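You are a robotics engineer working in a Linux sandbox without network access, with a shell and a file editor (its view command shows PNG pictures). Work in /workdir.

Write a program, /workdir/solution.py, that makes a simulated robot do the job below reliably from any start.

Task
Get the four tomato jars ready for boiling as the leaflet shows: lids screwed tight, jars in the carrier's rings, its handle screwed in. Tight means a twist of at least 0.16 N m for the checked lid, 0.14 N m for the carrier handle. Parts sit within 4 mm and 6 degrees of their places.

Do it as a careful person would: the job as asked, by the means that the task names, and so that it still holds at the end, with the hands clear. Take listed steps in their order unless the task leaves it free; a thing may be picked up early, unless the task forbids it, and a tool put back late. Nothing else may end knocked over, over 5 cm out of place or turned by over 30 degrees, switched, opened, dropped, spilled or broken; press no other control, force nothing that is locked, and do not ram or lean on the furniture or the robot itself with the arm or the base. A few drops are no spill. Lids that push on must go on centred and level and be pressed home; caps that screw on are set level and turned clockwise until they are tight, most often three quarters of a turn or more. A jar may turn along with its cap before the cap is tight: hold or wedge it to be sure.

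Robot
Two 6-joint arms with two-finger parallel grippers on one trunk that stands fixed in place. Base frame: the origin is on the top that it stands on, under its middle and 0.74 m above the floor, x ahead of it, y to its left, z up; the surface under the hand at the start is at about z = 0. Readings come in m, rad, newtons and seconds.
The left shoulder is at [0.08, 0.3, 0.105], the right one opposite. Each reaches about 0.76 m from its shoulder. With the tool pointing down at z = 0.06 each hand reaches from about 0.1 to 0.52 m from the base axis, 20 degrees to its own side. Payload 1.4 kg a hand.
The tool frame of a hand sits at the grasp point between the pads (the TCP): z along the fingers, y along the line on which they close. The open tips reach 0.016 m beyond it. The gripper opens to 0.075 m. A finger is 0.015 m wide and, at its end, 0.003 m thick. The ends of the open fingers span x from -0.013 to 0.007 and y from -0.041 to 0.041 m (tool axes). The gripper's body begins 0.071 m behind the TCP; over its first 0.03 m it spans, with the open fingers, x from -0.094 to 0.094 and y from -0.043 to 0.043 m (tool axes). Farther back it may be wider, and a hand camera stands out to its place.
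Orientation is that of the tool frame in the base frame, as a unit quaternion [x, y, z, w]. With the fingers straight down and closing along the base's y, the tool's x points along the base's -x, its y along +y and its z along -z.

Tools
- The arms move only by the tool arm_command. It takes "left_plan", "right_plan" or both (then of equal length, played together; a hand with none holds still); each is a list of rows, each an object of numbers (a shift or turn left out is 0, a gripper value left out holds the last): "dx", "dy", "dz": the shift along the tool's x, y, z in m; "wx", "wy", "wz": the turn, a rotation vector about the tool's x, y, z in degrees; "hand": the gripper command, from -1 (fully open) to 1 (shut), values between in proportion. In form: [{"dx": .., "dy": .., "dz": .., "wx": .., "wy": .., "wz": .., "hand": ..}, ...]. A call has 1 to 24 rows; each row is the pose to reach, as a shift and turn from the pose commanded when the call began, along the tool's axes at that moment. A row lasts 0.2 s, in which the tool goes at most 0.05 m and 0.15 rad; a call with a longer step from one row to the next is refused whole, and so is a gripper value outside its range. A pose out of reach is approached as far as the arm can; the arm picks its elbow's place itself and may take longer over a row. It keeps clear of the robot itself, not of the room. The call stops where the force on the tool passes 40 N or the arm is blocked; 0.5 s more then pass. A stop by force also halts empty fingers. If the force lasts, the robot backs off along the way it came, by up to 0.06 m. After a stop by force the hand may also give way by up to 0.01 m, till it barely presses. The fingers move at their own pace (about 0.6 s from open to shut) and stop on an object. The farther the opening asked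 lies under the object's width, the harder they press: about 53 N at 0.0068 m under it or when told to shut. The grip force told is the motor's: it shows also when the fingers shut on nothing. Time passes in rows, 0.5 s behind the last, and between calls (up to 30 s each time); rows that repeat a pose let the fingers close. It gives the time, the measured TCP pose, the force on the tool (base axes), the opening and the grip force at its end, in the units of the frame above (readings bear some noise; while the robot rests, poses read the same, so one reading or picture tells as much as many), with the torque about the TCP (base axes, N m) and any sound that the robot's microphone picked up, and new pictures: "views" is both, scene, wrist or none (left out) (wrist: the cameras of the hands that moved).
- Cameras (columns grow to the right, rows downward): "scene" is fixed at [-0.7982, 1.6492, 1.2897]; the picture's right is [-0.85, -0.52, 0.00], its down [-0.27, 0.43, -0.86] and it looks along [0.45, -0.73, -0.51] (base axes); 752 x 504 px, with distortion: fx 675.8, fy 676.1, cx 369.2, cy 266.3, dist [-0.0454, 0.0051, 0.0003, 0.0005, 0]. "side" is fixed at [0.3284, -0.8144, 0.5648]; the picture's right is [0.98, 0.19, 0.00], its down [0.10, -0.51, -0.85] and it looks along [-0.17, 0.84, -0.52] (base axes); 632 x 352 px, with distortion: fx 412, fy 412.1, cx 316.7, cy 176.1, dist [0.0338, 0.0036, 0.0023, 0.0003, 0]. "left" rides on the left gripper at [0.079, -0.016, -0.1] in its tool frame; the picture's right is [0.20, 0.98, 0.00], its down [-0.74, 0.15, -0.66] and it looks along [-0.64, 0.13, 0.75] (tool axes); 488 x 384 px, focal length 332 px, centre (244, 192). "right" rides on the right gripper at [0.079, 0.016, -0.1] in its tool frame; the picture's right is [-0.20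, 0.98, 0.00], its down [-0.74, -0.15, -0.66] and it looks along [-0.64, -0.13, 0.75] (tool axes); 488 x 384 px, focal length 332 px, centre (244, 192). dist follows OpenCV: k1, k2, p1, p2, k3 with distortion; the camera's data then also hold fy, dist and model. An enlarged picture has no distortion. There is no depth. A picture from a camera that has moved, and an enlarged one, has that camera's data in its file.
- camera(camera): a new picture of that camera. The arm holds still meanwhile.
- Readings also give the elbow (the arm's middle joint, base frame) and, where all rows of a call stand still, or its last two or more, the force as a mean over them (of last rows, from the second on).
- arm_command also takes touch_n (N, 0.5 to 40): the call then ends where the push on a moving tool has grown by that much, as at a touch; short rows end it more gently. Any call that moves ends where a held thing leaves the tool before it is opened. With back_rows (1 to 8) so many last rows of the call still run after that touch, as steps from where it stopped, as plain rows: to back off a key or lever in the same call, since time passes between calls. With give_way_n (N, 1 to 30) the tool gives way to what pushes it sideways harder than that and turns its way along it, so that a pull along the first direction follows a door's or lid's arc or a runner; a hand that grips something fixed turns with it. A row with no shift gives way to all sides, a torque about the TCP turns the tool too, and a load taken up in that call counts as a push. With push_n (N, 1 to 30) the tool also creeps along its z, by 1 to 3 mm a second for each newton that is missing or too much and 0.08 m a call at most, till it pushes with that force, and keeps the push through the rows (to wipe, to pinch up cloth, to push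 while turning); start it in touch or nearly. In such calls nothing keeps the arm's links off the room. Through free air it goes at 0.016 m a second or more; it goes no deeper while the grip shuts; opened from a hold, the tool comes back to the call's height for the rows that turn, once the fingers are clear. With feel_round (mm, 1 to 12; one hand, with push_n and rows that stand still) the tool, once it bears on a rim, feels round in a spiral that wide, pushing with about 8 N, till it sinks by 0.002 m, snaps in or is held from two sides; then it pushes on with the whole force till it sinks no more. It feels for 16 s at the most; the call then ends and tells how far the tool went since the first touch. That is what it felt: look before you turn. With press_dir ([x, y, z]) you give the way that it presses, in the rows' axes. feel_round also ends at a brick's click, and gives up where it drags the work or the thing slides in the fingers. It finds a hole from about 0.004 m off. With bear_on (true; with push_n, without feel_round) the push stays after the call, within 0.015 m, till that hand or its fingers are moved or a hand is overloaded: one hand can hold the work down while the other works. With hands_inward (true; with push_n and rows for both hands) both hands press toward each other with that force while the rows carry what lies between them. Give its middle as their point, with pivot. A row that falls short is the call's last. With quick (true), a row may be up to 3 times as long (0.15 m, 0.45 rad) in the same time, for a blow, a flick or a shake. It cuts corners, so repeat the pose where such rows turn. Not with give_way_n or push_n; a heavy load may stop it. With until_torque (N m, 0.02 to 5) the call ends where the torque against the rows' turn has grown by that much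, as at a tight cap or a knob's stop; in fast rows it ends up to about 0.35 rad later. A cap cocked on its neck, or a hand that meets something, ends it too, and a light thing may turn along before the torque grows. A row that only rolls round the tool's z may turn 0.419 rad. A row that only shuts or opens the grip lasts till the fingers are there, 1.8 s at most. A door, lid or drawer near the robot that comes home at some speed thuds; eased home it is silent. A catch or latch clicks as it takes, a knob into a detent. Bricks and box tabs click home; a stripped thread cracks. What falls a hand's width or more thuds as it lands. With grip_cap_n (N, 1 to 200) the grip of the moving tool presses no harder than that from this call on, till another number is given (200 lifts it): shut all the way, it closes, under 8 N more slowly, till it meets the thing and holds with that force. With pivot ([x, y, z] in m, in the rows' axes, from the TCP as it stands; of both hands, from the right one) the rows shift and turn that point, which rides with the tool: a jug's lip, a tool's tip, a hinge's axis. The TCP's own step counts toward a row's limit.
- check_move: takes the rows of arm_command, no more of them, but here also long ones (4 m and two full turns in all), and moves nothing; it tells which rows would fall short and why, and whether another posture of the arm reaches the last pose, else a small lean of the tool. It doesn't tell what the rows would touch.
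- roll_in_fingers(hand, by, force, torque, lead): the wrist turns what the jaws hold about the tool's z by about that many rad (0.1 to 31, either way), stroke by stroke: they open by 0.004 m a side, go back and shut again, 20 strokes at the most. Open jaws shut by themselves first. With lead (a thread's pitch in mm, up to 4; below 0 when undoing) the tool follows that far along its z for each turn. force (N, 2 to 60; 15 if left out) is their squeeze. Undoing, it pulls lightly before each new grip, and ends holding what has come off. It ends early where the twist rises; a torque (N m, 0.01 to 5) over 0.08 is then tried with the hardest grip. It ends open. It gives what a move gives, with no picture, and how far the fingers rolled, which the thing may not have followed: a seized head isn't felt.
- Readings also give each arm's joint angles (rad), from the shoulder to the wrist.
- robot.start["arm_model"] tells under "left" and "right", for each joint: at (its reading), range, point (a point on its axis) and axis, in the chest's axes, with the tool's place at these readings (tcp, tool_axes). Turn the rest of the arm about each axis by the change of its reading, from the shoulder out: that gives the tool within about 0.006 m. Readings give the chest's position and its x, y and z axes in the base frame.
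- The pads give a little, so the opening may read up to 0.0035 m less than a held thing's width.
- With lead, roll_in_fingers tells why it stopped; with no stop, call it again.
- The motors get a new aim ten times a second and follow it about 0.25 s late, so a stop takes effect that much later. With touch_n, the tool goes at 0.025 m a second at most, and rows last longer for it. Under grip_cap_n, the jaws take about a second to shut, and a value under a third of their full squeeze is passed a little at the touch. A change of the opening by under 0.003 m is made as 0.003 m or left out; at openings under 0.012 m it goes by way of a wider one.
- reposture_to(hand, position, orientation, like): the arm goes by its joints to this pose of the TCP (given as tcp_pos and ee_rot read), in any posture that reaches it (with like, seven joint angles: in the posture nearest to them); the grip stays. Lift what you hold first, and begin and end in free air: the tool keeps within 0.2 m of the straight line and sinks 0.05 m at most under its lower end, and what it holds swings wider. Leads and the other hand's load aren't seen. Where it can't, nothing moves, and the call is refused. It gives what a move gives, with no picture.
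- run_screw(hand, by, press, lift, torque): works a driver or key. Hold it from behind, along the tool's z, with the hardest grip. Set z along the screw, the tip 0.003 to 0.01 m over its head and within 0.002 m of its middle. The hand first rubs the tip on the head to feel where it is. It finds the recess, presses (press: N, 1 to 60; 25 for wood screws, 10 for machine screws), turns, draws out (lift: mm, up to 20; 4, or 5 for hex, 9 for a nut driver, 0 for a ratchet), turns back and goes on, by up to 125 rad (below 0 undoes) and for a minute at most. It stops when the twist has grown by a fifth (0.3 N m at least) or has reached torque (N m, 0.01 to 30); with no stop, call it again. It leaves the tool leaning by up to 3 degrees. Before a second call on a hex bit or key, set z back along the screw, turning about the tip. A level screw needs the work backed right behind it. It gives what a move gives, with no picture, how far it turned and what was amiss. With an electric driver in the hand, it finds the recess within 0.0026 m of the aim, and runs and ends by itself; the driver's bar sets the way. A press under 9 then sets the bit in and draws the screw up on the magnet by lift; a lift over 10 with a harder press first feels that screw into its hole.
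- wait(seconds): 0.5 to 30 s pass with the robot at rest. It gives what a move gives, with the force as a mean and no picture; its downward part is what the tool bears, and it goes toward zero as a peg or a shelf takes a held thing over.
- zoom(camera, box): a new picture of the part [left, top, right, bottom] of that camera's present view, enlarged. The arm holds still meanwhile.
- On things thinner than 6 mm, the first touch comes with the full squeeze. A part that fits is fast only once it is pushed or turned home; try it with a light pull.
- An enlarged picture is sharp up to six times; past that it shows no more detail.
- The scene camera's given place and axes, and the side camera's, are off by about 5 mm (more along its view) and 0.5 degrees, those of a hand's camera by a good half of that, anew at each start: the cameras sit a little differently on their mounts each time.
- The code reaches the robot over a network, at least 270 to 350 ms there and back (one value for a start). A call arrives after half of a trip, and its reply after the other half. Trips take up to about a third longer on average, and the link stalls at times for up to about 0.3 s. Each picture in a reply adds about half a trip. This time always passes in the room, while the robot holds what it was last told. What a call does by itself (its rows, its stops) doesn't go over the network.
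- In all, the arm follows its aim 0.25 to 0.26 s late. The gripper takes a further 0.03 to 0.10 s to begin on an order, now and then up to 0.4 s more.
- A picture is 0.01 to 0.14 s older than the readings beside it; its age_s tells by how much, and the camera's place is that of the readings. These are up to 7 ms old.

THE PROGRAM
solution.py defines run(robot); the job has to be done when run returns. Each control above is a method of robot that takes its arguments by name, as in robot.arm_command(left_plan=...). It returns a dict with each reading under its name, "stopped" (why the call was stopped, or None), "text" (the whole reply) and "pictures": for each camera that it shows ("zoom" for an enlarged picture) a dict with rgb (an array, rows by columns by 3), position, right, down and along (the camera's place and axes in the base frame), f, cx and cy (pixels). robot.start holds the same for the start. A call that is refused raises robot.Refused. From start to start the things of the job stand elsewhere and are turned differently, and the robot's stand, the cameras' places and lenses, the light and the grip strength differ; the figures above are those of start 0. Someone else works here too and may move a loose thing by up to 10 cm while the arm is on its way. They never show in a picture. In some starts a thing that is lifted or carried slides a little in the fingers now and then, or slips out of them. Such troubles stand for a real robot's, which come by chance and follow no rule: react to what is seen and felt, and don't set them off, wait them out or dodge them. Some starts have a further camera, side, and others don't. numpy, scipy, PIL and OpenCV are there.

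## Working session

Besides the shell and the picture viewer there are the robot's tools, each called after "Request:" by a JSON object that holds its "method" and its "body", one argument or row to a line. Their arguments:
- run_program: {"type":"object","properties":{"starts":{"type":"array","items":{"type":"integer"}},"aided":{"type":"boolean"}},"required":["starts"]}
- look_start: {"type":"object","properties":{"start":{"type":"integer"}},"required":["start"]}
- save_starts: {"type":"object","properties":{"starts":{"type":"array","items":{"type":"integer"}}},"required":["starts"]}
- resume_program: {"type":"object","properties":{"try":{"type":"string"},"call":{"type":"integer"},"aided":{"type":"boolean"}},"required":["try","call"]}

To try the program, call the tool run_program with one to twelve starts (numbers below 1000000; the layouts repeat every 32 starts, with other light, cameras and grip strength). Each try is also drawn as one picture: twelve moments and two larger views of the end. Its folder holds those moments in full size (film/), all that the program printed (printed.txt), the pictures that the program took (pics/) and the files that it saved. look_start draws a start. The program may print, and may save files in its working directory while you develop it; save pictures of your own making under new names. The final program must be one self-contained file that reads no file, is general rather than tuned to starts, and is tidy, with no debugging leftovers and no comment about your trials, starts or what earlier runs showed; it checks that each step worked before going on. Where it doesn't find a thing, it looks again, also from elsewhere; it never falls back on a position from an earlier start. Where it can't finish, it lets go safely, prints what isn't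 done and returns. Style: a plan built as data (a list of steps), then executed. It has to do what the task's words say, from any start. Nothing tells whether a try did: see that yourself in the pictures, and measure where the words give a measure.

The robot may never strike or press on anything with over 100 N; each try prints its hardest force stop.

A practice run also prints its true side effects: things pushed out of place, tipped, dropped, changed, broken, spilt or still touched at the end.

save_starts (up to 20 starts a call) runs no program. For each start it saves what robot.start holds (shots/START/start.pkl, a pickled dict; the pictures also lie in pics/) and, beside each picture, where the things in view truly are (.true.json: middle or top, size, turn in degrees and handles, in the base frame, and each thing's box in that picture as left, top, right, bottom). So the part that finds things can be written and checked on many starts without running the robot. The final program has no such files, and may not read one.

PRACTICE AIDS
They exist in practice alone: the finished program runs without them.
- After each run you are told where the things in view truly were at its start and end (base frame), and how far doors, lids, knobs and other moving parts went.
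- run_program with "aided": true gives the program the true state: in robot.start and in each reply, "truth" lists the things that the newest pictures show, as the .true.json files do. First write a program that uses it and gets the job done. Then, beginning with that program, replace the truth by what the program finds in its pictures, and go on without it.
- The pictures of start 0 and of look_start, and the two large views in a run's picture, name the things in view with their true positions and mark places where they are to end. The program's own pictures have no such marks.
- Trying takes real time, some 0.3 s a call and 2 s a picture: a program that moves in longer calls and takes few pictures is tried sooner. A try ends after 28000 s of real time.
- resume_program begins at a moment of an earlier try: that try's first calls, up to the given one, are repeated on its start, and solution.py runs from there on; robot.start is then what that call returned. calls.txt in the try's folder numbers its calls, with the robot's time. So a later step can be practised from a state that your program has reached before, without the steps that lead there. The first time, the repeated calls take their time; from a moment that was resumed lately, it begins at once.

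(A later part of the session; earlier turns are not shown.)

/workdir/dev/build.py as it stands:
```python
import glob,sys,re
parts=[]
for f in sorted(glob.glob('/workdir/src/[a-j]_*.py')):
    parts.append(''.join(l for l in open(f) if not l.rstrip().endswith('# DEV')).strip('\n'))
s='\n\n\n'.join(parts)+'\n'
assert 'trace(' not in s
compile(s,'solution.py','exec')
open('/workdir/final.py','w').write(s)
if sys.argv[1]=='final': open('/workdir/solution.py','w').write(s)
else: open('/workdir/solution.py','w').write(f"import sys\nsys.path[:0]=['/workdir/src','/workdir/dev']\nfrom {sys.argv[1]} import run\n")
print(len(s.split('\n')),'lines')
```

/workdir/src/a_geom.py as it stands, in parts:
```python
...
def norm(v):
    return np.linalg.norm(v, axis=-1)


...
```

```bash
cd /workdir && python3 - <<'E'
import numpy as np
D={1007:((.286,.069,99),[(.241,.103),(.332,.035),(.318,.115),(.253,.022)]),
1009:((.295,-.087,170),[(.263,-.042),(.249,-.119),(.342,-.056),(.328,-.133)]),
1010:((.282,.134,-168),[(.312,.181),(.331,.103),(.233,.165),(.25,.086)]),
1014:((.263,.026,15),[(.234,-.022),(.216,.055),(.292,.074),(.313,-.002)]),
1015:((.334,-.012,-98),[(.288,-.047),(.368,-.059),(.3,.032),(.379,.023)]),
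1017:((.283,.122,56),[(.228,.11),(.294,.065),(.273,.179),(.339,.133)]),
1018:((.259,.062,-82),[(.295,.109),(.304,.027),(.212,.096),(.226,.017)]),
1026:((.337,.026,-91),[(.297,.068),(.377,-.016),(.378,.067),(.297,-.014)]),
1031:((.325,-.144,172),[(.369,-.109),(.291,-.096),(.28,-.177),(.36,-.189)]),
1037:((.351,.086,74),[(.323,.133),(.401,.116),(.301,.056),(.38,.037)]),
1040:((.387,.135,-6),[(.342,.098),(.43,.172),(.35,.177),(.421,.09)]),
1053:((.241,.093,-88),[(.199,.13),(.284,.056),(.281,.136),(.204,.051)])}
for s,((x,y,a),J) in D.items():
    R=np.array([[x+.057*np.cos(np.radians(a+45+90*k)),y+.057*np.sin(np.radians(a+45+90*k))] for k in range(4)])
    print(s,[round(float(np.linalg.norm(R-j,axis=1).min()*1e3),1) for j in J])
E
```

```text
1007 [1.2, 0.5, 1.5, 1.0]
1009 [1.8, 1.0, 1.7, 0.8]
1010 [1.3, 1.2, 1.2, 1.0]
1014 [1.5, 2.4, 1.5, 0.8]
1015 [0.8, 1.5, 1.6, 0.9]
1017 [1.5, 1.1, 1.4, 0.1]
1018 [2.2, 0.9, 1.5, 1.4]
1026 [1.1, 1.1, 1.4, 1.1]
1031 [1.7, 2.5, 1.4, 0.9]
1037 [2.9, 2.4, 2.4, 1.6]
1040 [1.3, 1.7, 2.6, 2.0]
1053 [1.9, 2.3, 1.7, 1.9]
```

```bash
cd /workdir && cat > dev/pre.py <<'E'
# pictures just before each re-survey of an unlogged run
import sys,glob,cv2,numpy as np,os
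rows=[]
for arg in sys.argv[1:]:
    run,which,n=arg.split(':');n=int(n)
    fs=sorted(glob.glob(f'/workdir/runs/{run}/pics/*.png'),key=lambda f:int(os.path.basename(f).split('_')[0]))
    z=['zoom' in f for f in fs]
    st=[i for i in range(30,len(fs)-15) if z[i-1] and not any(z[i:i+15])]
    print(run,[os.path.basename(fs[i]) for i in st])
    i=st[int(which)]
    ims=[]
    for f in fs[i-n:i]:
        im=cv2.resize(cv2.imread(f),(280,220));cv2.putText(im,os.path.basename(f)[:-4],(3,14),0,0.45,(255,255,0),1);ims.append(im)
    rows+=[np.hstack(ims[k:k+6]) for k in range(0,n,6)]
cv2.imwrite('/workdir/v/a.png',np.vstack(rows))
E
python3 dev/pre.py 044_start1010:1:6 044_start1053:0:6 044_start1040:1:12
```

```text
044_start1010 ['144_left.png', '375_left.png']
044_start1053 ['537_left.png']
044_start1040 ['310_left.png', '1044_right.png']
```

View /workdir/v/a.png

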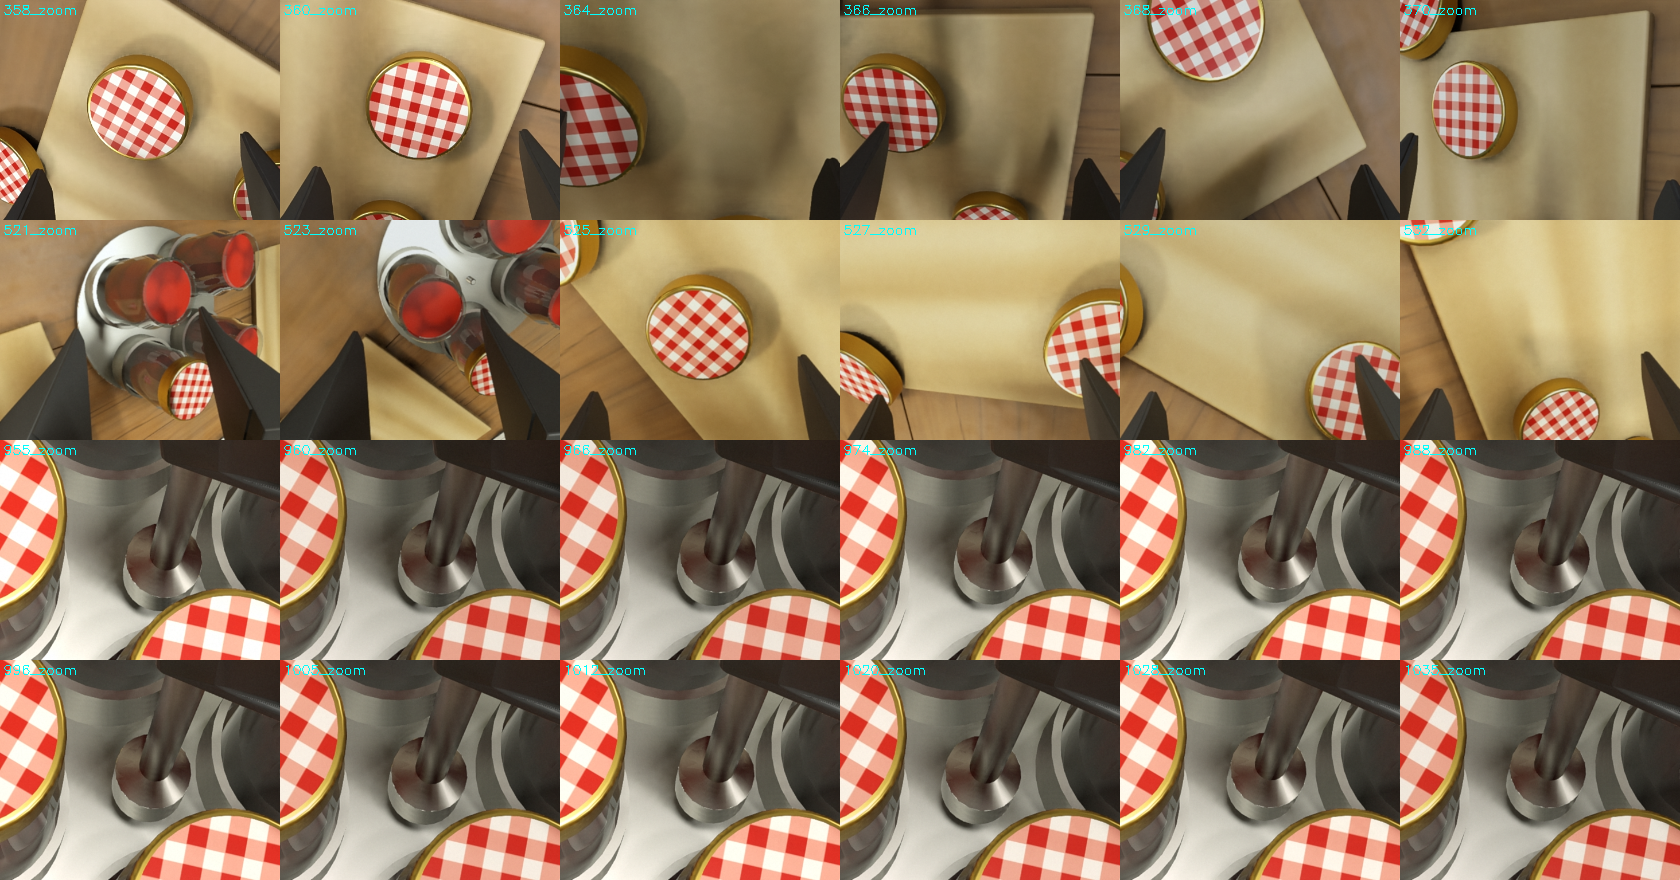

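Request:
{"method": "run_program", "body": {
  "starts": [32001,32003,32008,32011,32019,32020,32024,32031,64002,64006,64016,64029]
}}

```text
start 32001: the program ran to its end; ended at 1864 s after 907 calls; force stops 0; side effects: none; picture: runs/045_start32001/film.png
truly, at the start (base frame, m): jar carrier middle [0.325, 0.136, 0.016], turned -95.0 degrees; tomato jar middle [0.208, 0.419, 0.051], turned 24.0 degrees; tomato jar middle [0.236, 0.3, 0.051], turned -13.0 degrees; tomato jar middle [0.394, 0.458, 0.051], turned -143.0 degrees; tomato jar middle [0.427, 0.33, 0.051], turned 72.0 degrees; checked lid middle [0.318, -0.02, 0.014], turned -75.0 degrees; checked lid middle [0.214, -0.226, 0.016], turned -34.0 degrees; checked lid middle [0.428, -0.034, 0.015], turned 87.0 degrees; checked lid middle [0.321, -0.227, 0.016], turned -110.0 degrees; carrier handle middle [0.312, -0.099, 0.024], turned 128.0 degrees; jar board middle [0.336, 0.362, 0.005], turned -88.0 degrees; lid board middle [0.319, -0.129, 0.011], turned -90.0 degrees; preserves leaflet middle [0.598, 0.113, 0.133], turned -89.0 degrees; trivet base middle [0.575, 0.467, 0.011], turned -90.0 degrees; pressure plate middle [0.325, -0.251, -0.244], turned -90.0 degrees; brass washer middle [0.235, -0.253, -0.25], turned -90.0 degrees
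truly, at the end (base frame, m): jar carrier middle [0.328, 0.134, 0.016], turned -96.0 degrees; tomato jar middle [0.285, 0.099, 0.05], turned 165.0 degrees; tomato jar middle [0.363, 0.089, 0.05], turned 28.0 degrees; tomato jar middle [0.292, 0.179, 0.05], turned 133.0 degrees; tomato jar middle [0.372, 0.171, 0.05], turned 14.0 degrees; checked lid middle [0.363, 0.089, 0.087], turned -48.0 degrees; checked lid middle [0.292, 0.179, 0.087], turned 69.0 degrees; checked lid middle [0.372, 0.171, 0.087], turned -137.0 degrees; checked lid middle [0.285, 0.099, 0.087], turned -140.0 degrees; carrier handle middle [0.328, 0.134, 0.078], turned -50.0 degrees; jar board middle [0.336, 0.362, 0.005], turned -88.0 degrees; lid board middle [0.319, -0.129, 0.011], turned -90.0 degrees
Trying to set the handle on its stud: the handle is no longer where it was.
All done.

start 32003: the program ran to its end; ended at 1823 s after 852 calls; force stops 0; side effects: none; picture: runs/045_start32003/film.png
truly, at the start (base frame, m): jar carrier middle [0.335, 0.127, 0.016], turned -90.0 degrees; tomato jar middle [0.304, 0.451, 0.051], turned -14.0 degrees; tomato jar middle [0.228, 0.357, 0.051], turned -14.0 degrees; tomato jar middle [0.326, 0.369, 0.051], turned -2.0 degrees; tomato jar middle [0.409, 0.374, 0.051], turned 77.0 degrees; checked lid middle [0.257, -0.018, 0.015], turned -96.0 degrees; checked lid middle [0.067, -0.124, 0.006], turned 107.0 degrees; checked lid middle [0.453, -0.207, 0.015], turned -2.0 degrees; checked lid middle [0.34, -0.173, 0.016], turned -30.0 degrees; carrier handle middle [0.396, -0.022, 0.02], turned 178.0 degrees; jar board middle [0.324, 0.394, 0.005], turned -86.0 degrees; lid board middle [0.335, -0.123, 0.011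], turned -90.0 degrees; preserves leaflet middle [0.587, 0.101, 0.133], turned -91.0 degrees; trivet base middle [0.575, 0.467, 0.011], turned -90.0 degrees; pressure plate middle [0.325, -0.251, -0.244], turned -90.0 degrees; brass washer middle [0.235, -0.253, -0.25], turned -90.0 degrees
truly, at the end (base frame, m): jar carrier middle [0.338, 0.126, 0.016], turned -91.0 degrees; tomato jar middle [0.299, 0.165, 0.05], turned 82.0 degrees; tomato jar middle [0.38, 0.166, 0.05], turned 41.0 degrees; tomato jar middle [0.378, 0.084, 0.05], turned -167.0 degrees; tomato jar middle [0.299, 0.085, 0.05], turned -7.0 degrees; checked lid middle [0.378, 0.084, 0.087], turned -134.0 degrees; checked lid middle [0.299, 0.165, 0.087], turned 75.0 degrees; checked lid middle [0.299, 0.085, 0.087], turned -124.0 degrees; checked lid middle [0.38, 0.166, 0.087], turned 54.0 degrees; carrier handle middle [0.338, 0.126, 0.078], turned -135.0 degrees; jar board middle [0.324, 0.394, 0.005], turned -86.0 degrees; lid board middle [0.335, -0.123, 0.011], turned -90.0 degrees
All done.

start 32008: the program ran to its end; ended at 1737 s after 841 calls; force stops 0; side effects: none; picture: runs/045_start32008/film.png
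truly, at the start (base frame, m): jar carrier middle [0.328, 0.134, 0.016], turned -86.0 degrees; tomato jar middle [0.252, 0.469, 0.051], turned -118.0 degrees; tomato jar middle [0.206, 0.357, 0.051], turned 138.0 degrees; tomato jar middle [0.384, 0.386, 0.051], turned 58.0 degrees; tomato jar middle [0.351, 0.288, 0.051], turned -145.0 degrees; checked lid middle [0.363, -0.22, 0.015], turned -111.0 degrees; checked lid middle [0.151, -0.105, 0.006], turned -136.0 degrees; checked lid middle [0.426, -0.023, 0.016], turned 87.0 degrees; checked lid middle [0.46, -0.186, 0.016], turned 101.0 degrees; carrier handle middle [0.334, -0.01, 0.024], turned 79.0 degrees; jar board middle [0.3, 0.363, 0.005], turned -97.0 degrees; lid board middle [0.346, -0.116, 0.011], turned -86.0 degrees; preserves leaflet middle [0.595, 0.127, 0.133], turned -90.0 degrees; trivet base middle [0.575, 0.467, 0.011], turned -90.0 degrees
truly, at the end (base frame, m): jar carrier middle [0.328, 0.134, 0.016], turned -87.0 degrees; tomato jar middle [0.286, 0.174, 0.05], turned 14.0 degrees; tomato jar middle [0.367, 0.177, 0.05], turned 152.0 degrees; tomato jar middle [0.291, 0.091, 0.05], turned -36.0 degrees; tomato jar middle [0.372, 0.095, 0.05], turned 166.0 degrees; checked lid middle [0.286, 0.174, 0.087], turned 51.0 degrees; checked lid middle [0.367, 0.177, 0.087], turned -167.0 degrees; checked lid middle [0.372, 0.095, 0.087], turned 160.0 degrees; checked lid middle [0.291, 0.091, 0.087], turned -135.0 degrees; carrier handle middle [0.328, 0.134, 0.078], turned -38.0 degrees; jar board middle [0.3, 0.363, 0.005], turned -97.0 degrees; lid board middle [0.346, -0.116, 0.011], turned -86.0 degrees
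All done.

start 32011: the program ran to its end; ended at 1810 s after 847 calls; force stops 0; side effects: none; picture: runs/045_start32011/film.png
truly, at the start (base frame, m): jar carrier middle [0.358, 0.097, 0.016], turned -179.0 degrees; tomato jar middle [0.241, 0.424, 0.051], turned -103.0 degrees; tomato jar middle [0.293, 0.268, 0.051], turned 95.0 degrees; tomato jar middle [0.346, 0.383, 0.051], turned 116.0 degrees; tomato jar middle [0.375, 0.285, 0.051], turned 135.0 degrees; checked lid middle [0.206, -0.128, 0.014], turned -69.0 degrees; checked lid middle [0.219, -0.241, 0.015], turned 7.0 degrees; checked lid middle [0.359, -0.121, 0.016], turned -116.0 degrees; checked lid middle [0.441, -0.233, 0.016], turned 125.0 degrees; carrier handle middle [0.276, -0.088, 0.02], turned 100.0 degrees; jar board middle [0.325, 0.339, 0.005], turned -81.0 degrees; lid board middle [0.344, -0.163, 0.011], turned -91.0 degrees; trivet base middle [0.575, 0.417, 0.011], turned -90.0 degrees; preserves leaflet middle [0.598, 0.021, 0.133], turned -90.0 degrees; pressure plate middle [0.325, -0.301, -0.244], turned -90.0 degrees; brass washer middle [0.235, -0.303, -0.25], turned -90.0 degrees
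truly, at the end (base frame, m): jar carrier middle [0.362, 0.097, 0.016], turned -178.0 degrees; tomato jar middle [0.322, 0.137, 0.05], turned -147.0 degrees; tomato jar middle [0.404, 0.057, 0.05], turned 27.0 degrees; tomato jar middle [0.324, 0.054, 0.05], turned 28.0 degrees; tomato jar middle [0.401, 0.139, 0.05], turned -50.0 degrees; checked lid middle [0.401, 0.139, 0.087], turned 130.0 degrees; checked lid middle [0.322, 0.137, 0.087], turned -156.0 degrees; checked lid middle [0.404, 0.057, 0.087], turned -34.0 degrees; checked lid middle [0.324, 0.054, 0.087], turned -99.0 degrees; carrier handle middle [0.362, 0.097, 0.078], turned -165.0 degrees; jar board middle [0.325, 0.339, 0.005], turned -81.0 degrees; lid board middle [0.344, -0.163, 0.011], turned -91.0 degrees
All done.

start 32019: the program ran to its end; ended at 1820 s after 840 calls; force stops 0; side effects: none; picture: runs/045_start32019/film.png
truly, at the start (base frame, m): jar carrier middle [0.252, -0.091, 0.016], turned -21.0 degrees; tomato jar middle [0.218, 0.207, 0.051], turned 69.0 degrees; tomato jar middle [0.344, 0.127, 0.051], turned -64.0 degrees; tomato jar middle [0.38, 0.244, 0.051], turned 85.0 degrees; tomato jar middle [0.437, 0.08, 0.051], turned 8.0 degrees; checked lid middle [0.206, -0.278, 0.016], turned -114.0 degrees; checked lid middle [0.137, -0.409, 0.006], turned -30.0 degrees; checked lid middle [0.299, -0.417, 0.016], turned -79.0 degrees; checked lid middle [0.426, -0.399, 0.016], turned -28.0 degrees; carrier handle middle [0.31, -0.3, 0.024], turned -161.0 degrees; lid board middle [0.335, -0.323, 0.011], turned -90.0 degrees; jar board middle [0.329, 0.164, 0.005], turned -84.0 degrees; trivet base middle [0.575, 0.267, 0.011], turned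 -90.0 degrees; preserves leaflet middle [0.585, -0.066, 0.133], turned -89.0 degrees; pressure plate middle [0.325, -0.451, -0.244], turned -90.0 degrees; hoop board middle [0.215, -0.363, -0.26], turned -90.0 degrees
truly, at the end (base frame, m): jar carrier middle [0.254, -0.091, 0.016], turned -21.0 degrees; tomato jar middle [0.204, -0.114, 0.05], turned -2.0 degrees; tomato jar middle [0.279, -0.143, 0.05], turned 139.0 degrees; tomato jar middle [0.232, -0.038, 0.05], turned 4.0 degrees; tomato jar middle [0.304, -0.067, 0.05], turned 171.0 degrees; checked lid middle [0.279, -0.143, 0.087], turned 89.0 degrees; checked lid middle [0.204, -0.114, 0.087], turned 81.0 degrees; checked lid middle [0.304, -0.067, 0.087], turned 136.0 degrees; checked lid middle [0.232, -0.038, 0.087], turned 172.0 degrees; carrier handle middle [0.254, -0.091, 0.078], turned -131.0 degrees; lid board middle [0.335, -0.323, 0.011], turned -90.0 degrees; jar board middle [0.329, 0.164, 0.005], turned -84.0 degrees
All done.

start 32020: the program ran to its end; ended at 2136 s after 992 calls; force stops 0; side effects: none; picture: runs/045_start32020/film.png
truly, at the start (base frame, m): jar carrier middle [0.237, -0.098, 0.016], turned -84.0 degrees; tomato jar middle [0.226, 0.243, 0.051], turned 41.0 degrees; tomato jar middle [0.149, 0.028, 0.027], turned 132.0 degrees; tomato jar middle [0.339, 0.339, 0.027], turned 0.0 degrees; tomato jar middle [0.335, 0.201, 0.051], turned 174.0 degrees; checked lid middle [0.202, -0.274, 0.014], turned -20.0 degrees; checked lid middle [0.284, -0.424, 0.016], turned -8.0 degrees; checked lid middle [0.33, -0.287, 0.016], turned 61.0 degrees; checked lid middle [0.432, -0.408, 0.016], turned -77.0 degrees; carrier handle middle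 [0.423, -0.255, 0.019], turned 159.0 degrees; lid board middle [0.34, -0.329, 0.011], turned -89.0 degrees; jar board middle [0.335, 0.177, 0.005], turned -90.0 degrees; trivet base middle [0.575, 0.267, 0.011], turned -90.0 degrees; preserves leaflet middle [0.591, -0.095, 0.133], turned -92.0 degrees; stave board middle [0.215, 0.217, -0.252], turned -90.0 degrees
truly, at the end (base frame, m): jar carrier middle [0.233, -0.098, 0.016], turned -82.0 degrees; tomato jar middle [0.267, -0.052, 0.05], turned -62.0 degrees; tomato jar middle [0.28, -0.13, 0.05], turned 64.0 degrees; tomato jar middle [0.188, -0.061, 0.05], turned 0.0 degrees; tomato jar middle [0.2, -0.144, 0.05], turned 93.0 degrees; checked lid middle [0.28, -0.13, 0.087], turned -12.0 degrees; checked lid middle [0.267, -0.052, 0.087], turned 158.0 degrees; checked lid middle [0.2, -0.144, 0.087], turned 172.0 degrees; checked lid middle [0.188, -0.061, 0.087], turned -21.0 degrees; carrier handle middle [0.233, -0.098, 0.078], turned -118.0 degrees; lid board middle [0.34, -0.329, 0.011], turned -89.0 degrees; jar board middle [0.335, 0.177, 0.005], turned -90.0 degrees
All done.

start 32024: the program ran to its end; ended at 1751 s after 872 calls; force stops 0; side effects: none; picture: runs/045_start32024/film.png
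truly, at the start (base frame, m): jar carrier middle [0.24, 0.146, 0.016], turned -86.0 degrees; tomato jar middle [0.231, 0.463, 0.051], turned -155.0 degrees; tomato jar middle [0.226, 0.377, 0.051], turned 163.0 degrees; tomato jar middle [0.356, 0.466, 0.051], turned -32.0 degrees; tomato jar middle [0.415, 0.315, 0.051], turned -56.0 degrees; checked lid middle [0.291, -0.052, 0.016], turned 61.0 degrees; checked lid middle [0.155, -0.102, 0.006], turned 171.0 degrees; checked lid middle [0.388, -0.047, 0.016], turned 62.0 degrees; checked lid middle [0.345, -0.228, 0.016], turned 141.0 degrees; carrier handle middle [0.473, -0.21, 0.015], turned -31.0 degrees; lid board middle [0.341, -0.132, 0.011], turned -88.0 degrees; jar board middle [0.321, 0.403, 0.005], turned -96.0 degrees; trivet base middle [0.575, 0.467, 0.011], turned -90.0 degrees
truly, at the end (base frame, m): jar carrier middle [0.241, 0.144, 0.016], turned -86.0 degrees; tomato jar middle [0.279, 0.187, 0.05], turned 173.0 degrees; tomato jar middle [0.285, 0.107, 0.05], turned -99.0 degrees; tomato jar middle [0.2, 0.182, 0.05], turned 162.0 degrees; tomato jar middle [0.205, 0.101, 0.05], turned 160.0 degrees; checked lid middle [0.285, 0.107, 0.087], turned -65.0 degrees; checked lid middle [0.279, 0.187, 0.087], turned -76.0 degrees; checked lid middle [0.205, 0.101, 0.087], turned 122.0 degrees; checked lid middle [0.2, 0.182, 0.087], turned -77.0 degrees; carrier handle middle [0.241, 0.144, 0.078], turned -145.0 degrees; jar board middle [0.321, 0.403, 0.005], turned -96.0 degrees; lid board middle [0.341, -0.132, 0.011], turned -88.0 degrees
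All done.

start 32031: the program ran to its end; ended at 2871 s after 1384 calls; force stops 0; side effects: none; picture: runs/045_start32031/film.png
truly, at the start (base frame, m): jar carrier middle [0.375, 0.021, 0.016], turned 93.0 degrees; tomato jar middle [0.302, 0.328, 0.051], turned -156.0 degrees; tomato jar middle [0.282, 0.11, 0.027], turned 158.0 degrees; tomato jar middle [0.43, 0.351, 0.051], turned 10.0 degrees; tomato jar middle [0.386, 0.19, 0.051], turned 2.0 degrees; checked lid middle [0.235, -0.126, 0.016], turned -10.0 degrees; checked lid middle [0.232, -0.279, 0.016], turned 55.0 degrees; checked lid middle [0.443, -0.126, 0.015], turned -56.0 degrees; checked lid middle [0.388, -0.287, 0.016], turned -107.0 degrees; carrier handle middle [0.342, -0.178, 0.024], turned 92.0 degrees; jar board middle [0.342, 0.284, 0.005], turned -88.0 degrees; lid board middle [0.335, -0.223, 0.011], turned -90.0 degrees; trivet base middle [0.575, 0.367, 0.011], turned -90.0 degrees; preserves leaflet middle [0.595, 0.027, 0.133], turned -90.0 degrees; stave board middle [0.215, 0.317, -0.252], turned -90.0 degrees
truly, at the end (base frame, m): jar carrier middle [0.381, 0.018, 0.016], turned 91.0 degrees; tomato jar middle [0.34, -0.025, 0.05], turned 64.0 degrees; tomato jar middle [0.42, 0.06, 0.05], turned -34.0 degrees; tomato jar middle [0.341, 0.057, 0.05], turned -30.0 degrees; tomato jar middle [0.424, -0.022, 0.05], turned -89.0 degrees; checked lid middle [0.424, -0.022, 0.087], turned 55.0 degrees; checked lid middle [0.341, 0.057, 0.087], turned 76.0 degrees; checked lid middle [0.42, 0.06, 0.087], turned 17.0 degrees; checked lid middle [0.34, -0.025, 0.087], turned 63.0 degrees; carrier handle middle [0.381, 0.018, 0.078], turned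 -152.0 degrees; jar board middle [0.342, 0.284, 0.005], turned -88.0 degrees; lid board middle [0.335, -0.223, 0.011], turned -90.0 degrees
Trying to stand jar 1 in its ring: the jar slipped out of the fingers.
Trying to tighten lid 1: the fingers did not close on the lid as they should.
Trying to tighten lid 1: the fingers did not close on the lid as they should.
Trying to tighten lid 1: the fingers did not close on the lid as they should.
Trying to tighten lid 1: the jar slipped out of the fingers that held it still.
All done.

start 64002: the program ran to its end; ended at 2619 s after 1201 calls; force stops 0; side effects: none; picture: runs/045_start64002/film.png
truly, at the start (base frame, m): jar carrier middle [0.335, 0.026, 0.016], turned -90.0 degrees; tomato jar middle [0.149, 0.291, 0.027], turned -89.0 degrees; tomato jar middle [0.336, 0.125, 0.04], turned 3.0 degrees; tomato jar middle [0.355, 0.34, 0.051], turned -7.0 degrees; tomato jar middle [0.431, 0.202, 0.051], turned -114.0 degrees; checked lid middle [0.255, -0.192, 0.016], turned 8.0 degrees; checked lid middle [0.147, -0.194, 0.006], turned 142.0 degrees; checked lid middle [0.385, -0.231, 0.016], turned 45.0 degrees; checked lid middle [0.392, -0.33, 0.014], turned 87.0 degrees; carrier handle middle [0.405, -0.13, 0.019], turned 88.0 degrees; jar board middle [0.335, 0.277, 0.005], turned -90.0 degrees; lid board middle [0.335, -0.223, 0.011], turned -90.0 degrees; trivet base middle [0.575, 0.367, 0.011], turned -90.0 degrees; preserves leaflet middle [0.589, 0.046, 0.133], turned -92.0 degrees
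truly, at the end (base frame, m): jar carrier middle [0.338, 0.026, 0.016], turned -89.0 degrees; tomato jar middle [0.296, 0.066, 0.05], turned 39.0 degrees; tomato jar middle [0.38, -0.014, 0.05], turned 39.0 degrees; tomato jar middle [0.379, 0.068, 0.05], turned 140.0 degrees; tomato jar middle [0.298, -0.013, 0.05], turned -148.0 degrees; checked lid middle [0.296, 0.066, 0.087], turned 8.0 degrees; checked lid middle [0.298, -0.013, 0.087], turned 11.0 degrees; checked lid middle [0.38, -0.014, 0.087], turned 110.0 degrees; checked lid middle [0.379, 0.068, 0.087], turned -97.0 degrees; carrier handle middle [0.338, 0.026, 0.078], turned -166.0 degrees; jar board middle [0.344, 0.277, 0.005], turned -91.0 degrees; lid board middle [0.335, -0.223, 0.011], turned -90.0 degrees
Trying to stand jar 4 in its ring: the jar slipped out of the fingers.
Trying to set lid 1 on its jar: the lid is no longer where it was.
All done.

start 64006: the program ran to its end; ended at 2491 s after 1204 calls; force stops 0; side effects: none; picture: runs/045_start64006/film.png
truly, at the start (base frame, m): jar carrier middle [0.295, 0.016, 0.016], turned 179.0 degrees; tomato jar middle [0.425, 0.338, 0.051], turned -32.0 degrees; tomato jar middle [0.336, 0.135, 0.029], turned -164.0 degrees; tomato jar middle [0.146, 0.295, 0.028], turned -94.0 degrees; tomato jar middle [0.306, 0.285, 0.051], turned -90.0 degrees; checked lid middle [0.214, -0.149, 0.016], turned -121.0 degrees; checked lid middle [0.223, -0.24, 0.016], turned 63.0 degrees; checked lid middle [0.44, -0.133, 0.016], turned 158.0 degrees; checked lid middle [0.447, -0.304, 0.015], turned -14.0 degrees; carrier handle middle [0.357, -0.254, 0.024], turned -40.0 degrees; jar board middle [0.344, 0.278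, 0.005], turned -89.0 degrees; lid board middle [0.336, -0.212, 0.011], turned -94.0 degrees; trivet base middle [0.575, 0.367, 0.011], turned -90.0 degrees; preserves leaflet middle [0.595, 0.043, 0.133], turned -90.0 degrees; stave board middle [0.215, 0.317, -0.252], turned -90.0 degrees
truly, at the end (base frame, m): jar carrier middle [0.298, 0.017, 0.016], turned 179.0 degrees; tomato jar middle [0.338, 0.055, 0.05], turned -113.0 degrees; tomato jar middle [0.337, -0.026, 0.05], turned -154.0 degrees; tomato jar middle [0.259, 0.059, 0.05], turned -15.0 degrees; tomato jar middle [0.256, -0.024, 0.05], turned 38.0 degrees; checked lid middle [0.337, -0.026, 0.087], turned -27.0 degrees; checked lid middle [0.338, 0.055, 0.087], turned 169.0 degrees; checked lid middle [0.256, -0.024, 0.087], turned -111.0 degrees; checked lid middle [0.259, 0.059, 0.087], turned 133.0 degrees; carrier handle middle [0.298, 0.017, 0.078], turned -178.0 degrees; jar board middle [0.344, 0.278, 0.005], turned -89.0 degrees; lid board middle [0.336, -0.212, 0.011], turned -94.0 degrees
Trying to set the handle on its stud: the handle did not find its stud.
All done.

start 64016: the program ran to its end; ended at 1806 s after 874 calls; force stops 0; side effects: none; picture: runs/045_start64016/film.png
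truly, at the start (base frame, m): jar carrier middle [0.383, 0.136, 0.016], turned -4.0 degrees; tomato jar middle [0.211, 0.395, 0.051], turned 21.0 degrees; tomato jar middle [0.265, 0.297, 0.051], turned 95.0 degrees; tomato jar middle [0.337, 0.541, 0.028], turned 4.0 degrees; tomato jar middle [0.352, 0.317, 0.051], turned 64.0 degrees; checked lid middle [0.272, -0.014, 0.013], turned -161.0 degrees; checked lid middle [0.212, -0.156, 0.016], turned -28.0 degrees; checked lid middle [0.415, -0.019, 0.015], turned 148.0 degrees; checked lid middle [0.35, -0.181, 0.016], turned 51.0 degrees; carrier handle middle [0.199, -0.025, 0.014], turned -122.0 degrees; jar board middle [0.327, 0.379, 0.005], turned -90.0 degrees; lid board middle [0.335, -0.123, 0.011], turned -90.0 degrees; preserves leaflet middle [0.595, 0.127, 0.133], turned -90.0 degrees; trivet base middle [0.575, 0.467, 0.011], turned -90.0 degrees
truly, at the end (base frame, m): jar carrier middle [0.387, 0.135, 0.016], turned -5.0 degrees; tomato jar middle [0.345, 0.097, 0.05], turned 177.0 degrees; tomato jar middle [0.429, 0.174, 0.05], turned 149.0 degrees; tomato jar middle [0.351, 0.178, 0.05], turned 117.0 degrees; tomato jar middle [0.423, 0.092, 0.05], turned 22.0 degrees; checked lid middle [0.429, 0.174, 0.087], turned -174.0 degrees; checked lid middle [0.351, 0.178, 0.087], turned 106.0 degrees; checked lid middle [0.423, 0.092, 0.087], turned -165.0 degrees; checked lid middle [0.345, 0.097, 0.087], turned -123.0 degrees; carrier handle middle [0.387, 0.135, 0.078], turned -167.0 degrees; jar board middle [0.327, 0.379, 0.005], turned -90.0 degrees; lid board middle [0.335, -0.123, 0.011], turned -90.0 degrees
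All done.

start 64029: the program ran to its end; ended at 2367 s after 1058 calls; force stops 0; side effects: none; picture: runs/045_start64029/film.png
truly, at the start (base frame, m): jar carrier middle [0.24, 0.095, 0.016], turned -87.0 degrees; tomato jar middle [0.144, 0.345, 0.028], turned 89.0 degrees; tomato jar middle [0.338, 0.379, 0.051], turned -171.0 degrees; tomato jar middle [0.443, 0.546, 0.027], turned -3.0 degrees; tomato jar middle [0.362, 0.213, 0.028], turned 178.0 degrees; checked lid middle [0.25, -0.073, 0.016], turned -90.0 degrees; checked lid middle [0.22, -0.21, 0.015], turned -97.0 degrees; checked lid middle [0.433, -0.131, 0.017], turned -121.0 degrees; checked lid middle [0.298, -0.177, 0.016], turned 18.0 degrees; carrier handle middle [0.435, -0.219, 0.019], turned -35.0 degrees; jar board middle [0.335, 0.377, 0.005], turned -90.0 degrees; lid board middle [0.335, -0.123, 0.011], turned -90.0 degrees; trivet base middle [0.575, 0.467, 0.011], turned -90.0 degrees; preserves leaflet middle [0.591, 0.099, 0.133], turned -88.0 degrees; pressure plate middle [0.325, -0.251, -0.244], turned -90.0 degrees; iron hoop middle [0.275, -0.108, -0.246], turned -90.0 degrees
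truly, at the end (base frame, m): jar carrier middle [0.24, 0.093, 0.016], turned -87.0 degrees; tomato jar middle [0.198, 0.13, 0.05], turned -100.0 degrees; tomato jar middle [0.284, 0.056, 0.05], turned 94.0 degrees; tomato jar middle [0.279, 0.136, 0.05], turned -23.0 degrees; tomato jar middle [0.202, 0.049, 0.05], turned -82.0 degrees; checked lid middle [0.284, 0.056, 0.087], turned -29.0 degrees; checked lid middle [0.198, 0.13, 0.087], turned -161.0 degrees; checked lid middle [0.279, 0.136, 0.087], turned -72.0 degrees; checked lid middle [0.202, 0.049, 0.087], turned 26.0 degrees; carrier handle middle [0.24, 0.093, 0.078], turned -79.0 degrees; jar board middle [0.335, 0.377, 0.005], turned -90.0 degrees; lid board middle [0.335, -0.123, 0.011], turned -90.0 degrees
Trying to stand jar 2 in its ring: the jar slipped out of the fingers.
All done.
```

```bash
cd /workdir/dev && python3 build.py devrun
```

```text
2357 lines
```

Request:
{"method": "run_program", "body": {
  "starts": [32031,64006,1040],
  "aided": true
}}

```text
start 32031: the program ran to its end; ended at 2083 s after 978 calls; force stops 0; side effects: none; picture: runs/046_start32031/film.png
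truly, at the start (base frame, m): jar carrier middle [0.375, 0.021, 0.016], turned 93.0 degrees; tomato jar middle [0.302, 0.328, 0.051], turned -156.0 degrees; tomato jar middle [0.282, 0.11, 0.027], turned 158.0 degrees; tomato jar middle [0.43, 0.351, 0.051], turned 10.0 degrees; tomato jar middle [0.386, 0.19, 0.051], turned 2.0 degrees; checked lid middle [0.235, -0.126, 0.016], turned -10.0 degrees; checked lid middle [0.232, -0.279, 0.016], turned 55.0 degrees; checked lid middle [0.443, -0.126, 0.015], turned -56.0 degrees; checked lid middle [0.388, -0.287, 0.016], turned -107.0 degrees; carrier handle middle [0.342, -0.178, 0.024], turned 92.0 degrees; jar board middle [0.342, 0.284, 0.005], turned -88.0 degrees; lid board middle [0.335, -0.223, 0.011], turned -90.0 degrees; trivet base middle [0.575, 0.367, 0.011], turned -90.0 degrees; preserves leaflet middle [0.595, 0.027, 0.133], turned -90.0 degrees; stave board middle [0.215, 0.317, -0.252], turned -90.0 degrees
truly, at the end (base frame, m): jar carrier middle [0.378, 0.022, 0.016], turned 93.0 degrees; tomato jar middle [0.34, -0.022, 0.05], turned 63.0 degrees; tomato jar middle [0.415, 0.065, 0.05], turned 35.0 degrees; tomato jar middle [0.337, 0.06, 0.05], turned -86.0 degrees; tomato jar middle [0.42, -0.017, 0.05], turned -44.0 degrees; checked lid middle [0.415, 0.065, 0.087], turned -120.0 degrees; checked lid middle [0.337, 0.06, 0.087], turned -109.0 degrees; checked lid middle [0.42, -0.017, 0.087], turned 35.0 degrees; checked lid middle [0.34, -0.022, 0.087], turned -4.0 degrees; carrier handle middle [0.378, 0.022, 0.078], turned -154.0 degrees; jar board middle [0.342, 0.284, 0.005], turned -88.0 degrees; lid board middle [0.335, -0.223, 0.011], turned -90.0 degrees
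Trying to set lid 2 on its jar: the lid did not go into its place.
All done.
t 2083 cpu 143

start 64006: the program ran to its end; ended at 2029 s after 931 calls; force stops 0; side effects: none; picture: runs/046_start64006/film.png
truly, at the start (base frame, m): jar carrier middle [0.295, 0.016, 0.016], turned 179.0 degrees; tomato jar middle [0.425, 0.338, 0.051], turned -32.0 degrees; tomato jar middle [0.336, 0.135, 0.029], turned -164.0 degrees; tomato jar middle [0.146, 0.295, 0.028], turned -94.0 degrees; tomato jar middle [0.306, 0.285, 0.051], turned -90.0 degrees; checked lid middle [0.214, -0.149, 0.016], turned -121.0 degrees; checked lid middle [0.223, -0.24, 0.016], turned 63.0 degrees; checked lid middle [0.44, -0.133, 0.016], turned 158.0 degrees; checked lid middle [0.447, -0.304, 0.015], turned -14.0 degrees; carrier handle middle [0.357, -0.254, 0.024], turned -40.0 degrees; jar board middle [0.344, 0.278, 0.005], turned -89.0 degrees; lid board middle [0.336, -0.212, 0.011], turned -94.0 degrees; trivet base middle [0.575, 0.367, 0.011], turned -90.0 degrees; preserves leaflet middle [0.595, 0.043, 0.133], turned -90.0 degrees; stave board middle [0.215, 0.317, -0.252], turned -90.0 degrees
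truly, at the end (base frame, m): jar carrier middle [0.295, 0.014, 0.016], turned 178.0 degrees; tomato jar middle [0.338, 0.054, 0.05], turned -109.0 degrees; tomato jar middle [0.336, -0.028, 0.05], turned -131.0 degrees; tomato jar middle [0.255, 0.054, 0.05], turned 27.0 degrees; tomato jar middle [0.252, -0.026, 0.05], turned 36.0 degrees; checked lid middle [0.336, -0.028, 0.087], turned -33.0 degrees; checked lid middle [0.338, 0.054, 0.087], turned 92.0 degrees; checked lid middle [0.252, -0.026, 0.087], turned -114.0 degrees; checked lid middle [0.255, 0.054, 0.087], turned 90.0 degrees; carrier handle middle [0.295, 0.014, 0.078], turned 161.0 degrees; jar board middle [0.344, 0.278, 0.005], turned -89.0 degrees; lid board middle [0.336, -0.212, 0.011], turned -94.0 degrees
All done.
t 2029 cpu 163

start 1040: the program ran to its end; ended at 1985 s after 941 calls; force stops 0; side effects: none; picture: runs/046_start1040/film.png
truly, at the start (base frame, m): jar carrier middle [0.383, 0.136, 0.016], turned -4.0 degrees; tomato jar middle [0.211, 0.395, 0.051], turned 21.0 degrees; tomato jar middle [0.265, 0.297, 0.051], turned 95.0 degrees; tomato jar middle [0.337, 0.541, 0.028], turned 4.0 degrees; tomato jar middle [0.352, 0.317, 0.051], turned 64.0 degrees; checked lid middle [0.272, -0.014, 0.013], turned -161.0 degrees; checked lid middle [0.212, -0.156, 0.016], turned -28.0 degrees; checked lid middle [0.415, -0.019, 0.015], turned 148.0 degrees; checked lid middle [0.35, -0.181, 0.016], turned 51.0 degrees; carrier handle middle [0.199, -0.025, 0.014], turned -122.0 degrees; jar board middle [0.327, 0.379, 0.005], turned -90.0 degrees; lid board middle [0.335, -0.123, 0.011], turned -90.0 degrees; preserves leaflet middle [0.595,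 0.127, 0.133], turned -90.0 degrees; trivet base middle [0.575, 0.467, 0.011], turned -90.0 degrees
truly, at the end (base frame, m): jar carrier middle [0.386, 0.136, 0.016], turned -4.0 degrees; tomato jar middle [0.343, 0.097, 0.05], turned 177.0 degrees; tomato jar middle [0.429, 0.174, 0.05], turned 158.0 degrees; tomato jar middle [0.35, 0.178, 0.05], turned 113.0 degrees; tomato jar middle [0.424, 0.092, 0.05], turned 30.0 degrees; checked lid middle [0.429, 0.174, 0.087], turned 175.0 degrees; checked lid middle [0.35, 0.178, 0.087], turned 92.0 degrees; checked lid middle [0.424, 0.092, 0.087], turned -165.0 degrees; checked lid middle [0.343, 0.097, 0.087], turned 125.0 degrees; carrier handle middle [0.386, 0.136, 0.078], turned -165.0 degrees; jar board middle [0.327, 0.379, 0.005], turned -90.0 degrees; lid board middle [0.335, -0.123, 0.011], turned -90.0 degrees
All done.
t 1985 cpu 115
```

```bash
cd /workdir && cp dev/final_044.txt solution.py; python3 dev/pre.py 045_start32031:1:6 045_start32031:2:6 045_start64006:0:12; python3 - <<'E'
L=[l.split() for l in open('/workdir/runs/045_start32031/calls.txt')]
print(L[0])
import itertools
o=[];t0=0
for w in L:
    try: n=int(w[0]);t=float(w[1])
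    except: continue
    if 470<n<860: o.append(f"{n}{w[3][0]}{t-t0:.0f}")
    t0=t
print(*o)
E
grep -A32 "STEP set lid 2" runs/046_start32031/notes.txt | cut -c1-200 | head -40
```

```text
045_start32031 ['137_left.png', '524_left.png', '618_left.png', '727_left.png', '814_left.png']
045_start32031 ['137_left.png', '524_left.png', '618_left.png', '727_left.png', '814_left.png']
045_start64006 ['994_right.png']
['1', '1.7', 's', 'arm_command']
471a3 472c0 473a3 474c0 475a6 476a3 477c0 478a2 479c0 480a3 481c0 482a3 483c0 484a3 485c0 486a2 487c0 488a2 489c0 490a3 491c0 492a2 493c0 494a4 495a3 496c0 497a3 498c0 499a6 500a3 501c0 502a2 503c0 504a3 505c0 506a3 507c0 508a2 509c0 510a2 511c0 512a2 513c0 514a3 515c0 516a2 517c0 518a8 519z0 520a4 521z0 522a3 523z0 524a3 525z0 526a12 527a2 528a1 529a1 530a5 531a1 532a2 533a1 534a1 535a2 536a2 537a1 538a2 539a1 540a1 541a1 542a1 543a2 544a2 545a5 546a2 547a2 548a1 549a1 550a2 551a4 552a2 553a2 554a1 555a1 556a1 557a2 558a1 559a2 560a4 561a4 562a3 563c0 564a3 565c0 566a6 567a3 568c0 569a2 570c0 571a3 572c0 573a3 574c0 575a3 576c0 577a2 578c0 579a2 580c0 581a3 582c0 583a2 584c0 585a4 586a3 587c0 588a3 589c0 590a6 591a3 592c0 593a2 594c0 595a3 596c0 597a3 598c0 599a2 600c0 601a2 602c0 603a2 604c0 605a3 606c0 607a2 608c0 609a8 610z0 611a3 612z0 613a2 614z0 615a3 616z0 617a14 618a1 619a2 620a1 621a1 622a1 623a5 624a1 625a2 626a1 627a1 628a1 629a1 630a2 631a1 632a2 633a1 634a1 635a1 636a2 637a2 638a5 639a2 640a2 641a1 642a1 643a1 644a2 645a4 646a2 647a2 648a2 649a2 650a6 651a2 652a2 653a1 654a2 655a2 656a6 657a1 658a2 659a1 660a1 661a1 662a1 663a2 664a1 665a2 666a4 667a4 668a3 669c0 670a3 671c0 672a6 673a3 674c0 675a2 676c0 677a3 678c0 679a3 680c0 681a3 682c0 683a2 684c0 685a2 686c0 687a3 688c0 689a2 690c0 691a4 692a1 693a6 694c0 695a3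 696c0 697a6 698a3 699c0 700a2 701c0 702a3 703c0 704a3 705c0 706a2 707c0 708a2 709c0 710a2 711c0 712a3 713c0 714a2 715c0 716a8 717z0 718a3 719z0 720a3 721z0 722a3 723z0 724a19 725a2 726a1 727a2 728a1 729a1 730a1 731a5 732a1 733a2 734a1 735a1 736a1 737a1 738a2 739a1 740a2 741a1 742a2 743a2 744a4 745a1 746a2 747a2 748a1 749a2 750a5 751a5 752a4 753a3 754c0 755a3 756c0 757a6 758a3 759c0 760a2 761c0 762a3 763c0 764a3 765c0 766a2 767c0 768a2 769c0 770a2 771c0 772a3 773c0 774a2 775c0 776a4 777a3 778c0 779a3 780c0 781a6 782a3 783c0 784a2 785c0 786a3 787c0 788a3 789c0 790a2 791c0 792a2 793c0 794a2 795c0 796a3 797c0 798a2 799c0 800a8 801z0 802a3 803z0 804a3 805z0 806a3 807z0 808a16 809a2 810a1 811a1 812a1 813a1 814a5 815a1 816a2 817a1 818a1 819a1 820a1 821a1 822a2 823a2 824a2 825a1 826a1 827a1 828a1 829a2 830a3 831a2 832a1 833a1 834a1 835a1 836a1 837a1 838a2 839a3 840a2 841a2 842a5 843a1 844a2 845a4 846a4 847z0 848a3 849z0 850a5 851a4 852z0 853a2 854z0 855a2 856z0 857a3 858z0 859a2
 820.0 c394 v103 STEP set lid 2 on its jar
 832.9 c399 v105 inspect jar[413  65  55] t0 h-98 err[-1.3 -0.6  5.2] tt0 ty70 2 2
 832.9 c399 v105 again jar[413  65  55] t0 h-98 err[-1.3 -0.6  5.2] tt0 ty70
 839.8 c403 v107 inspect lid[ 236 -126   16] t0 h-9 err[1.  0.2 0.2] tt0 ty-10 2 2
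 839.8 c403 v107 plan lid[ 236 -126   16] t0 h-9 err[1.  0.2 0.2] tt0 ty-10 0.98 left 1 None
 850.2 c406 v108 last look lid[ 237 -126   16] t1 h-58 err[ 1.5 -0.4  0.1] tt0 ty-10 True
 858.7 c412 v108 at grip l[ 235.1 -121.4   29.4] F[ 1.1 -2.8  0. ] M0.02 w69.4 g0 off[0.4 0.5 0.1] 0.2deg
 860.0 c413 v108 closed l[ 235.  -121.5   29.4] F[ 0.9 -0.3  0.1] M0.02 w52.5 g46
 864.7 c416 v109 checks
 864.7 c416 v109 in hand lid[410  65 130] t1 h141 err[ 1.  -0.6 -0.1] tt1 ty28 True [ 0.4  0.   0.4  0.  -1.4  0. ]
 864.7 c416 v109 base jar[413  65  50] t0 h0 err[-1.3 -0.6  0. ] tt0 ty70 False
 874.1 c424 v109 hover l[408.4  67.8 113.2] F[-0.3  0.8  0.7] M0.01 w52.5 g46 off[ 0.4 -0.4  2.3] 0.1deg
 881.5 c427 v110 checks
 881.5 c427 v110 in hand lid[413  67  93] t10 h153 err[ 1.6 -0.4 -1.2] tt10 ty28 True [ 0.4  0.   0.1  0.  -9.5  0. ]
 881.5 c427 v110 down l[407.5  69.3 105.7] F[-4.7  3.7  2.1] M0.01 w52.5 g46 off[-0.5  1.2  1.8] 0.2deg lid[413  67  93] t10 h153 err[ 1.6 -0.4 -1.2] tt10 ty28 1.06
 883.4 c428 v110 TROUBLE set lid 2 on its jar the lid did not go into its place
 888.8 c431 v111 checks
 888.8 c431 v111 in hand lid[320 275 142] t0 h-18 err[ 0.5 -0.   0.1] tt1 ty28 True [ 0.1  0.  -0.1  0.  -0.   0. ]
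 896.3 c436 v111 hover l[316.6 277.3  45.4] F[-3.4  0.3 -1. ] M-0.03 w52.5 g46 off[-0.2 -0.5  1.7] 0.3deg
 903.7 c438 v111 down l[317.4 277.   29.2] F[ 2.3 -0.6  6.5] M0.01 w52.5 g46 off[ 0.6 -0.9 -0.5] 0.2deg True lid[320 275 142] t0 h-18 err[ -0.5  -1.  126.1] tt0 ty28
 992.7 c488 v133 carrier [-1.2 -1.6  6. ]
 992.7 c488 v133 found lid[ 233 -278   15] t1 h-50 err[ 0.6  0.6 -1.1] tt0 ty55 0.85
 992.7 c488 v133 found lid[ 389 -286   14] t1 h107 err[ 0.6  0.9 -1.7] tt0 ty-107 0.85
 992.7 c488 v133 found lid[321 276  14] t1 h174 err[ 0.7 -0.1 -2. ] tt0 ty28 0.72
1004.4 c492 v135 inspect handle[ 343 -176   25] t88 h-88 err[0.6 1.5 0.9] tt88 ty92 2 2
1004.4 c492 v135 found handle[ 343 -176   25] t88 h-88 err[0.6 1.5 0.9] tt88 ty92 0.48
1004.4 c492 v135 STEP set lid 2 on its jar
1019.8 c498 v137 inspect jar[415  65  50] t0 h155 err[ 1.  -0.9  0.5] tt0 ty70 2 2
1019.8 c498 v137 again jar[415  65  50] t0 h155 err[ 1.  -0.9  0.5] tt0 ty70
1027.0 c502 v139 inspect lid[320 276  15] t1 h-129 err[-0.3 -0.2 -1.3] tt0 ty28 2 2
1027.0 c502 v139 plan lid[320 276  15] t1 h-129 err[-0.3 -0.2 -1.3] tt0 ty28 1.2 left 2 None
1029.9 c504 v140 last look lid[320 276  14] t2 h-143 err[-0.1 -0.2 -1.7] tt0 ty28 True
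1032.9 c505 v140 at grip l[318.9 274.9  29.2] F[0.1 0.7 1.2] M-0.06 w69.4 g0 off[-0.2  0.   0.8] 0.1deg
1034.3 c506 v140 closed l[318.9 274.4  29.2] F[0.5 0.4 0.6] M-0.04 w52.4 g45
1044.4 c510 v141 checks
1044.4 c510 v141 in hand lid[416  66 134] t4 h-161 err[ 0.8 -1.8  0.7] tt4 ty-173 True [-1.2  0.   1.9  0.   4.1  0. ]
1046.1 c512 v142 checks
1046.1 c512 v142 in hand lid[416  65 132] t1 h134 err[1.7 1.3 0.2] tt1 ty-174 True [ 0.  0. -0.  0.  0.  0.]
1053.2 c518 v142 hover l[415.7  65.2 112.2] F[ 3.9 -3.5  0.6] M-0.01 w52.4 g45 off[-0.2 -0.4  1.1] 0.3deg
1060.6 c521 v143 checks
```

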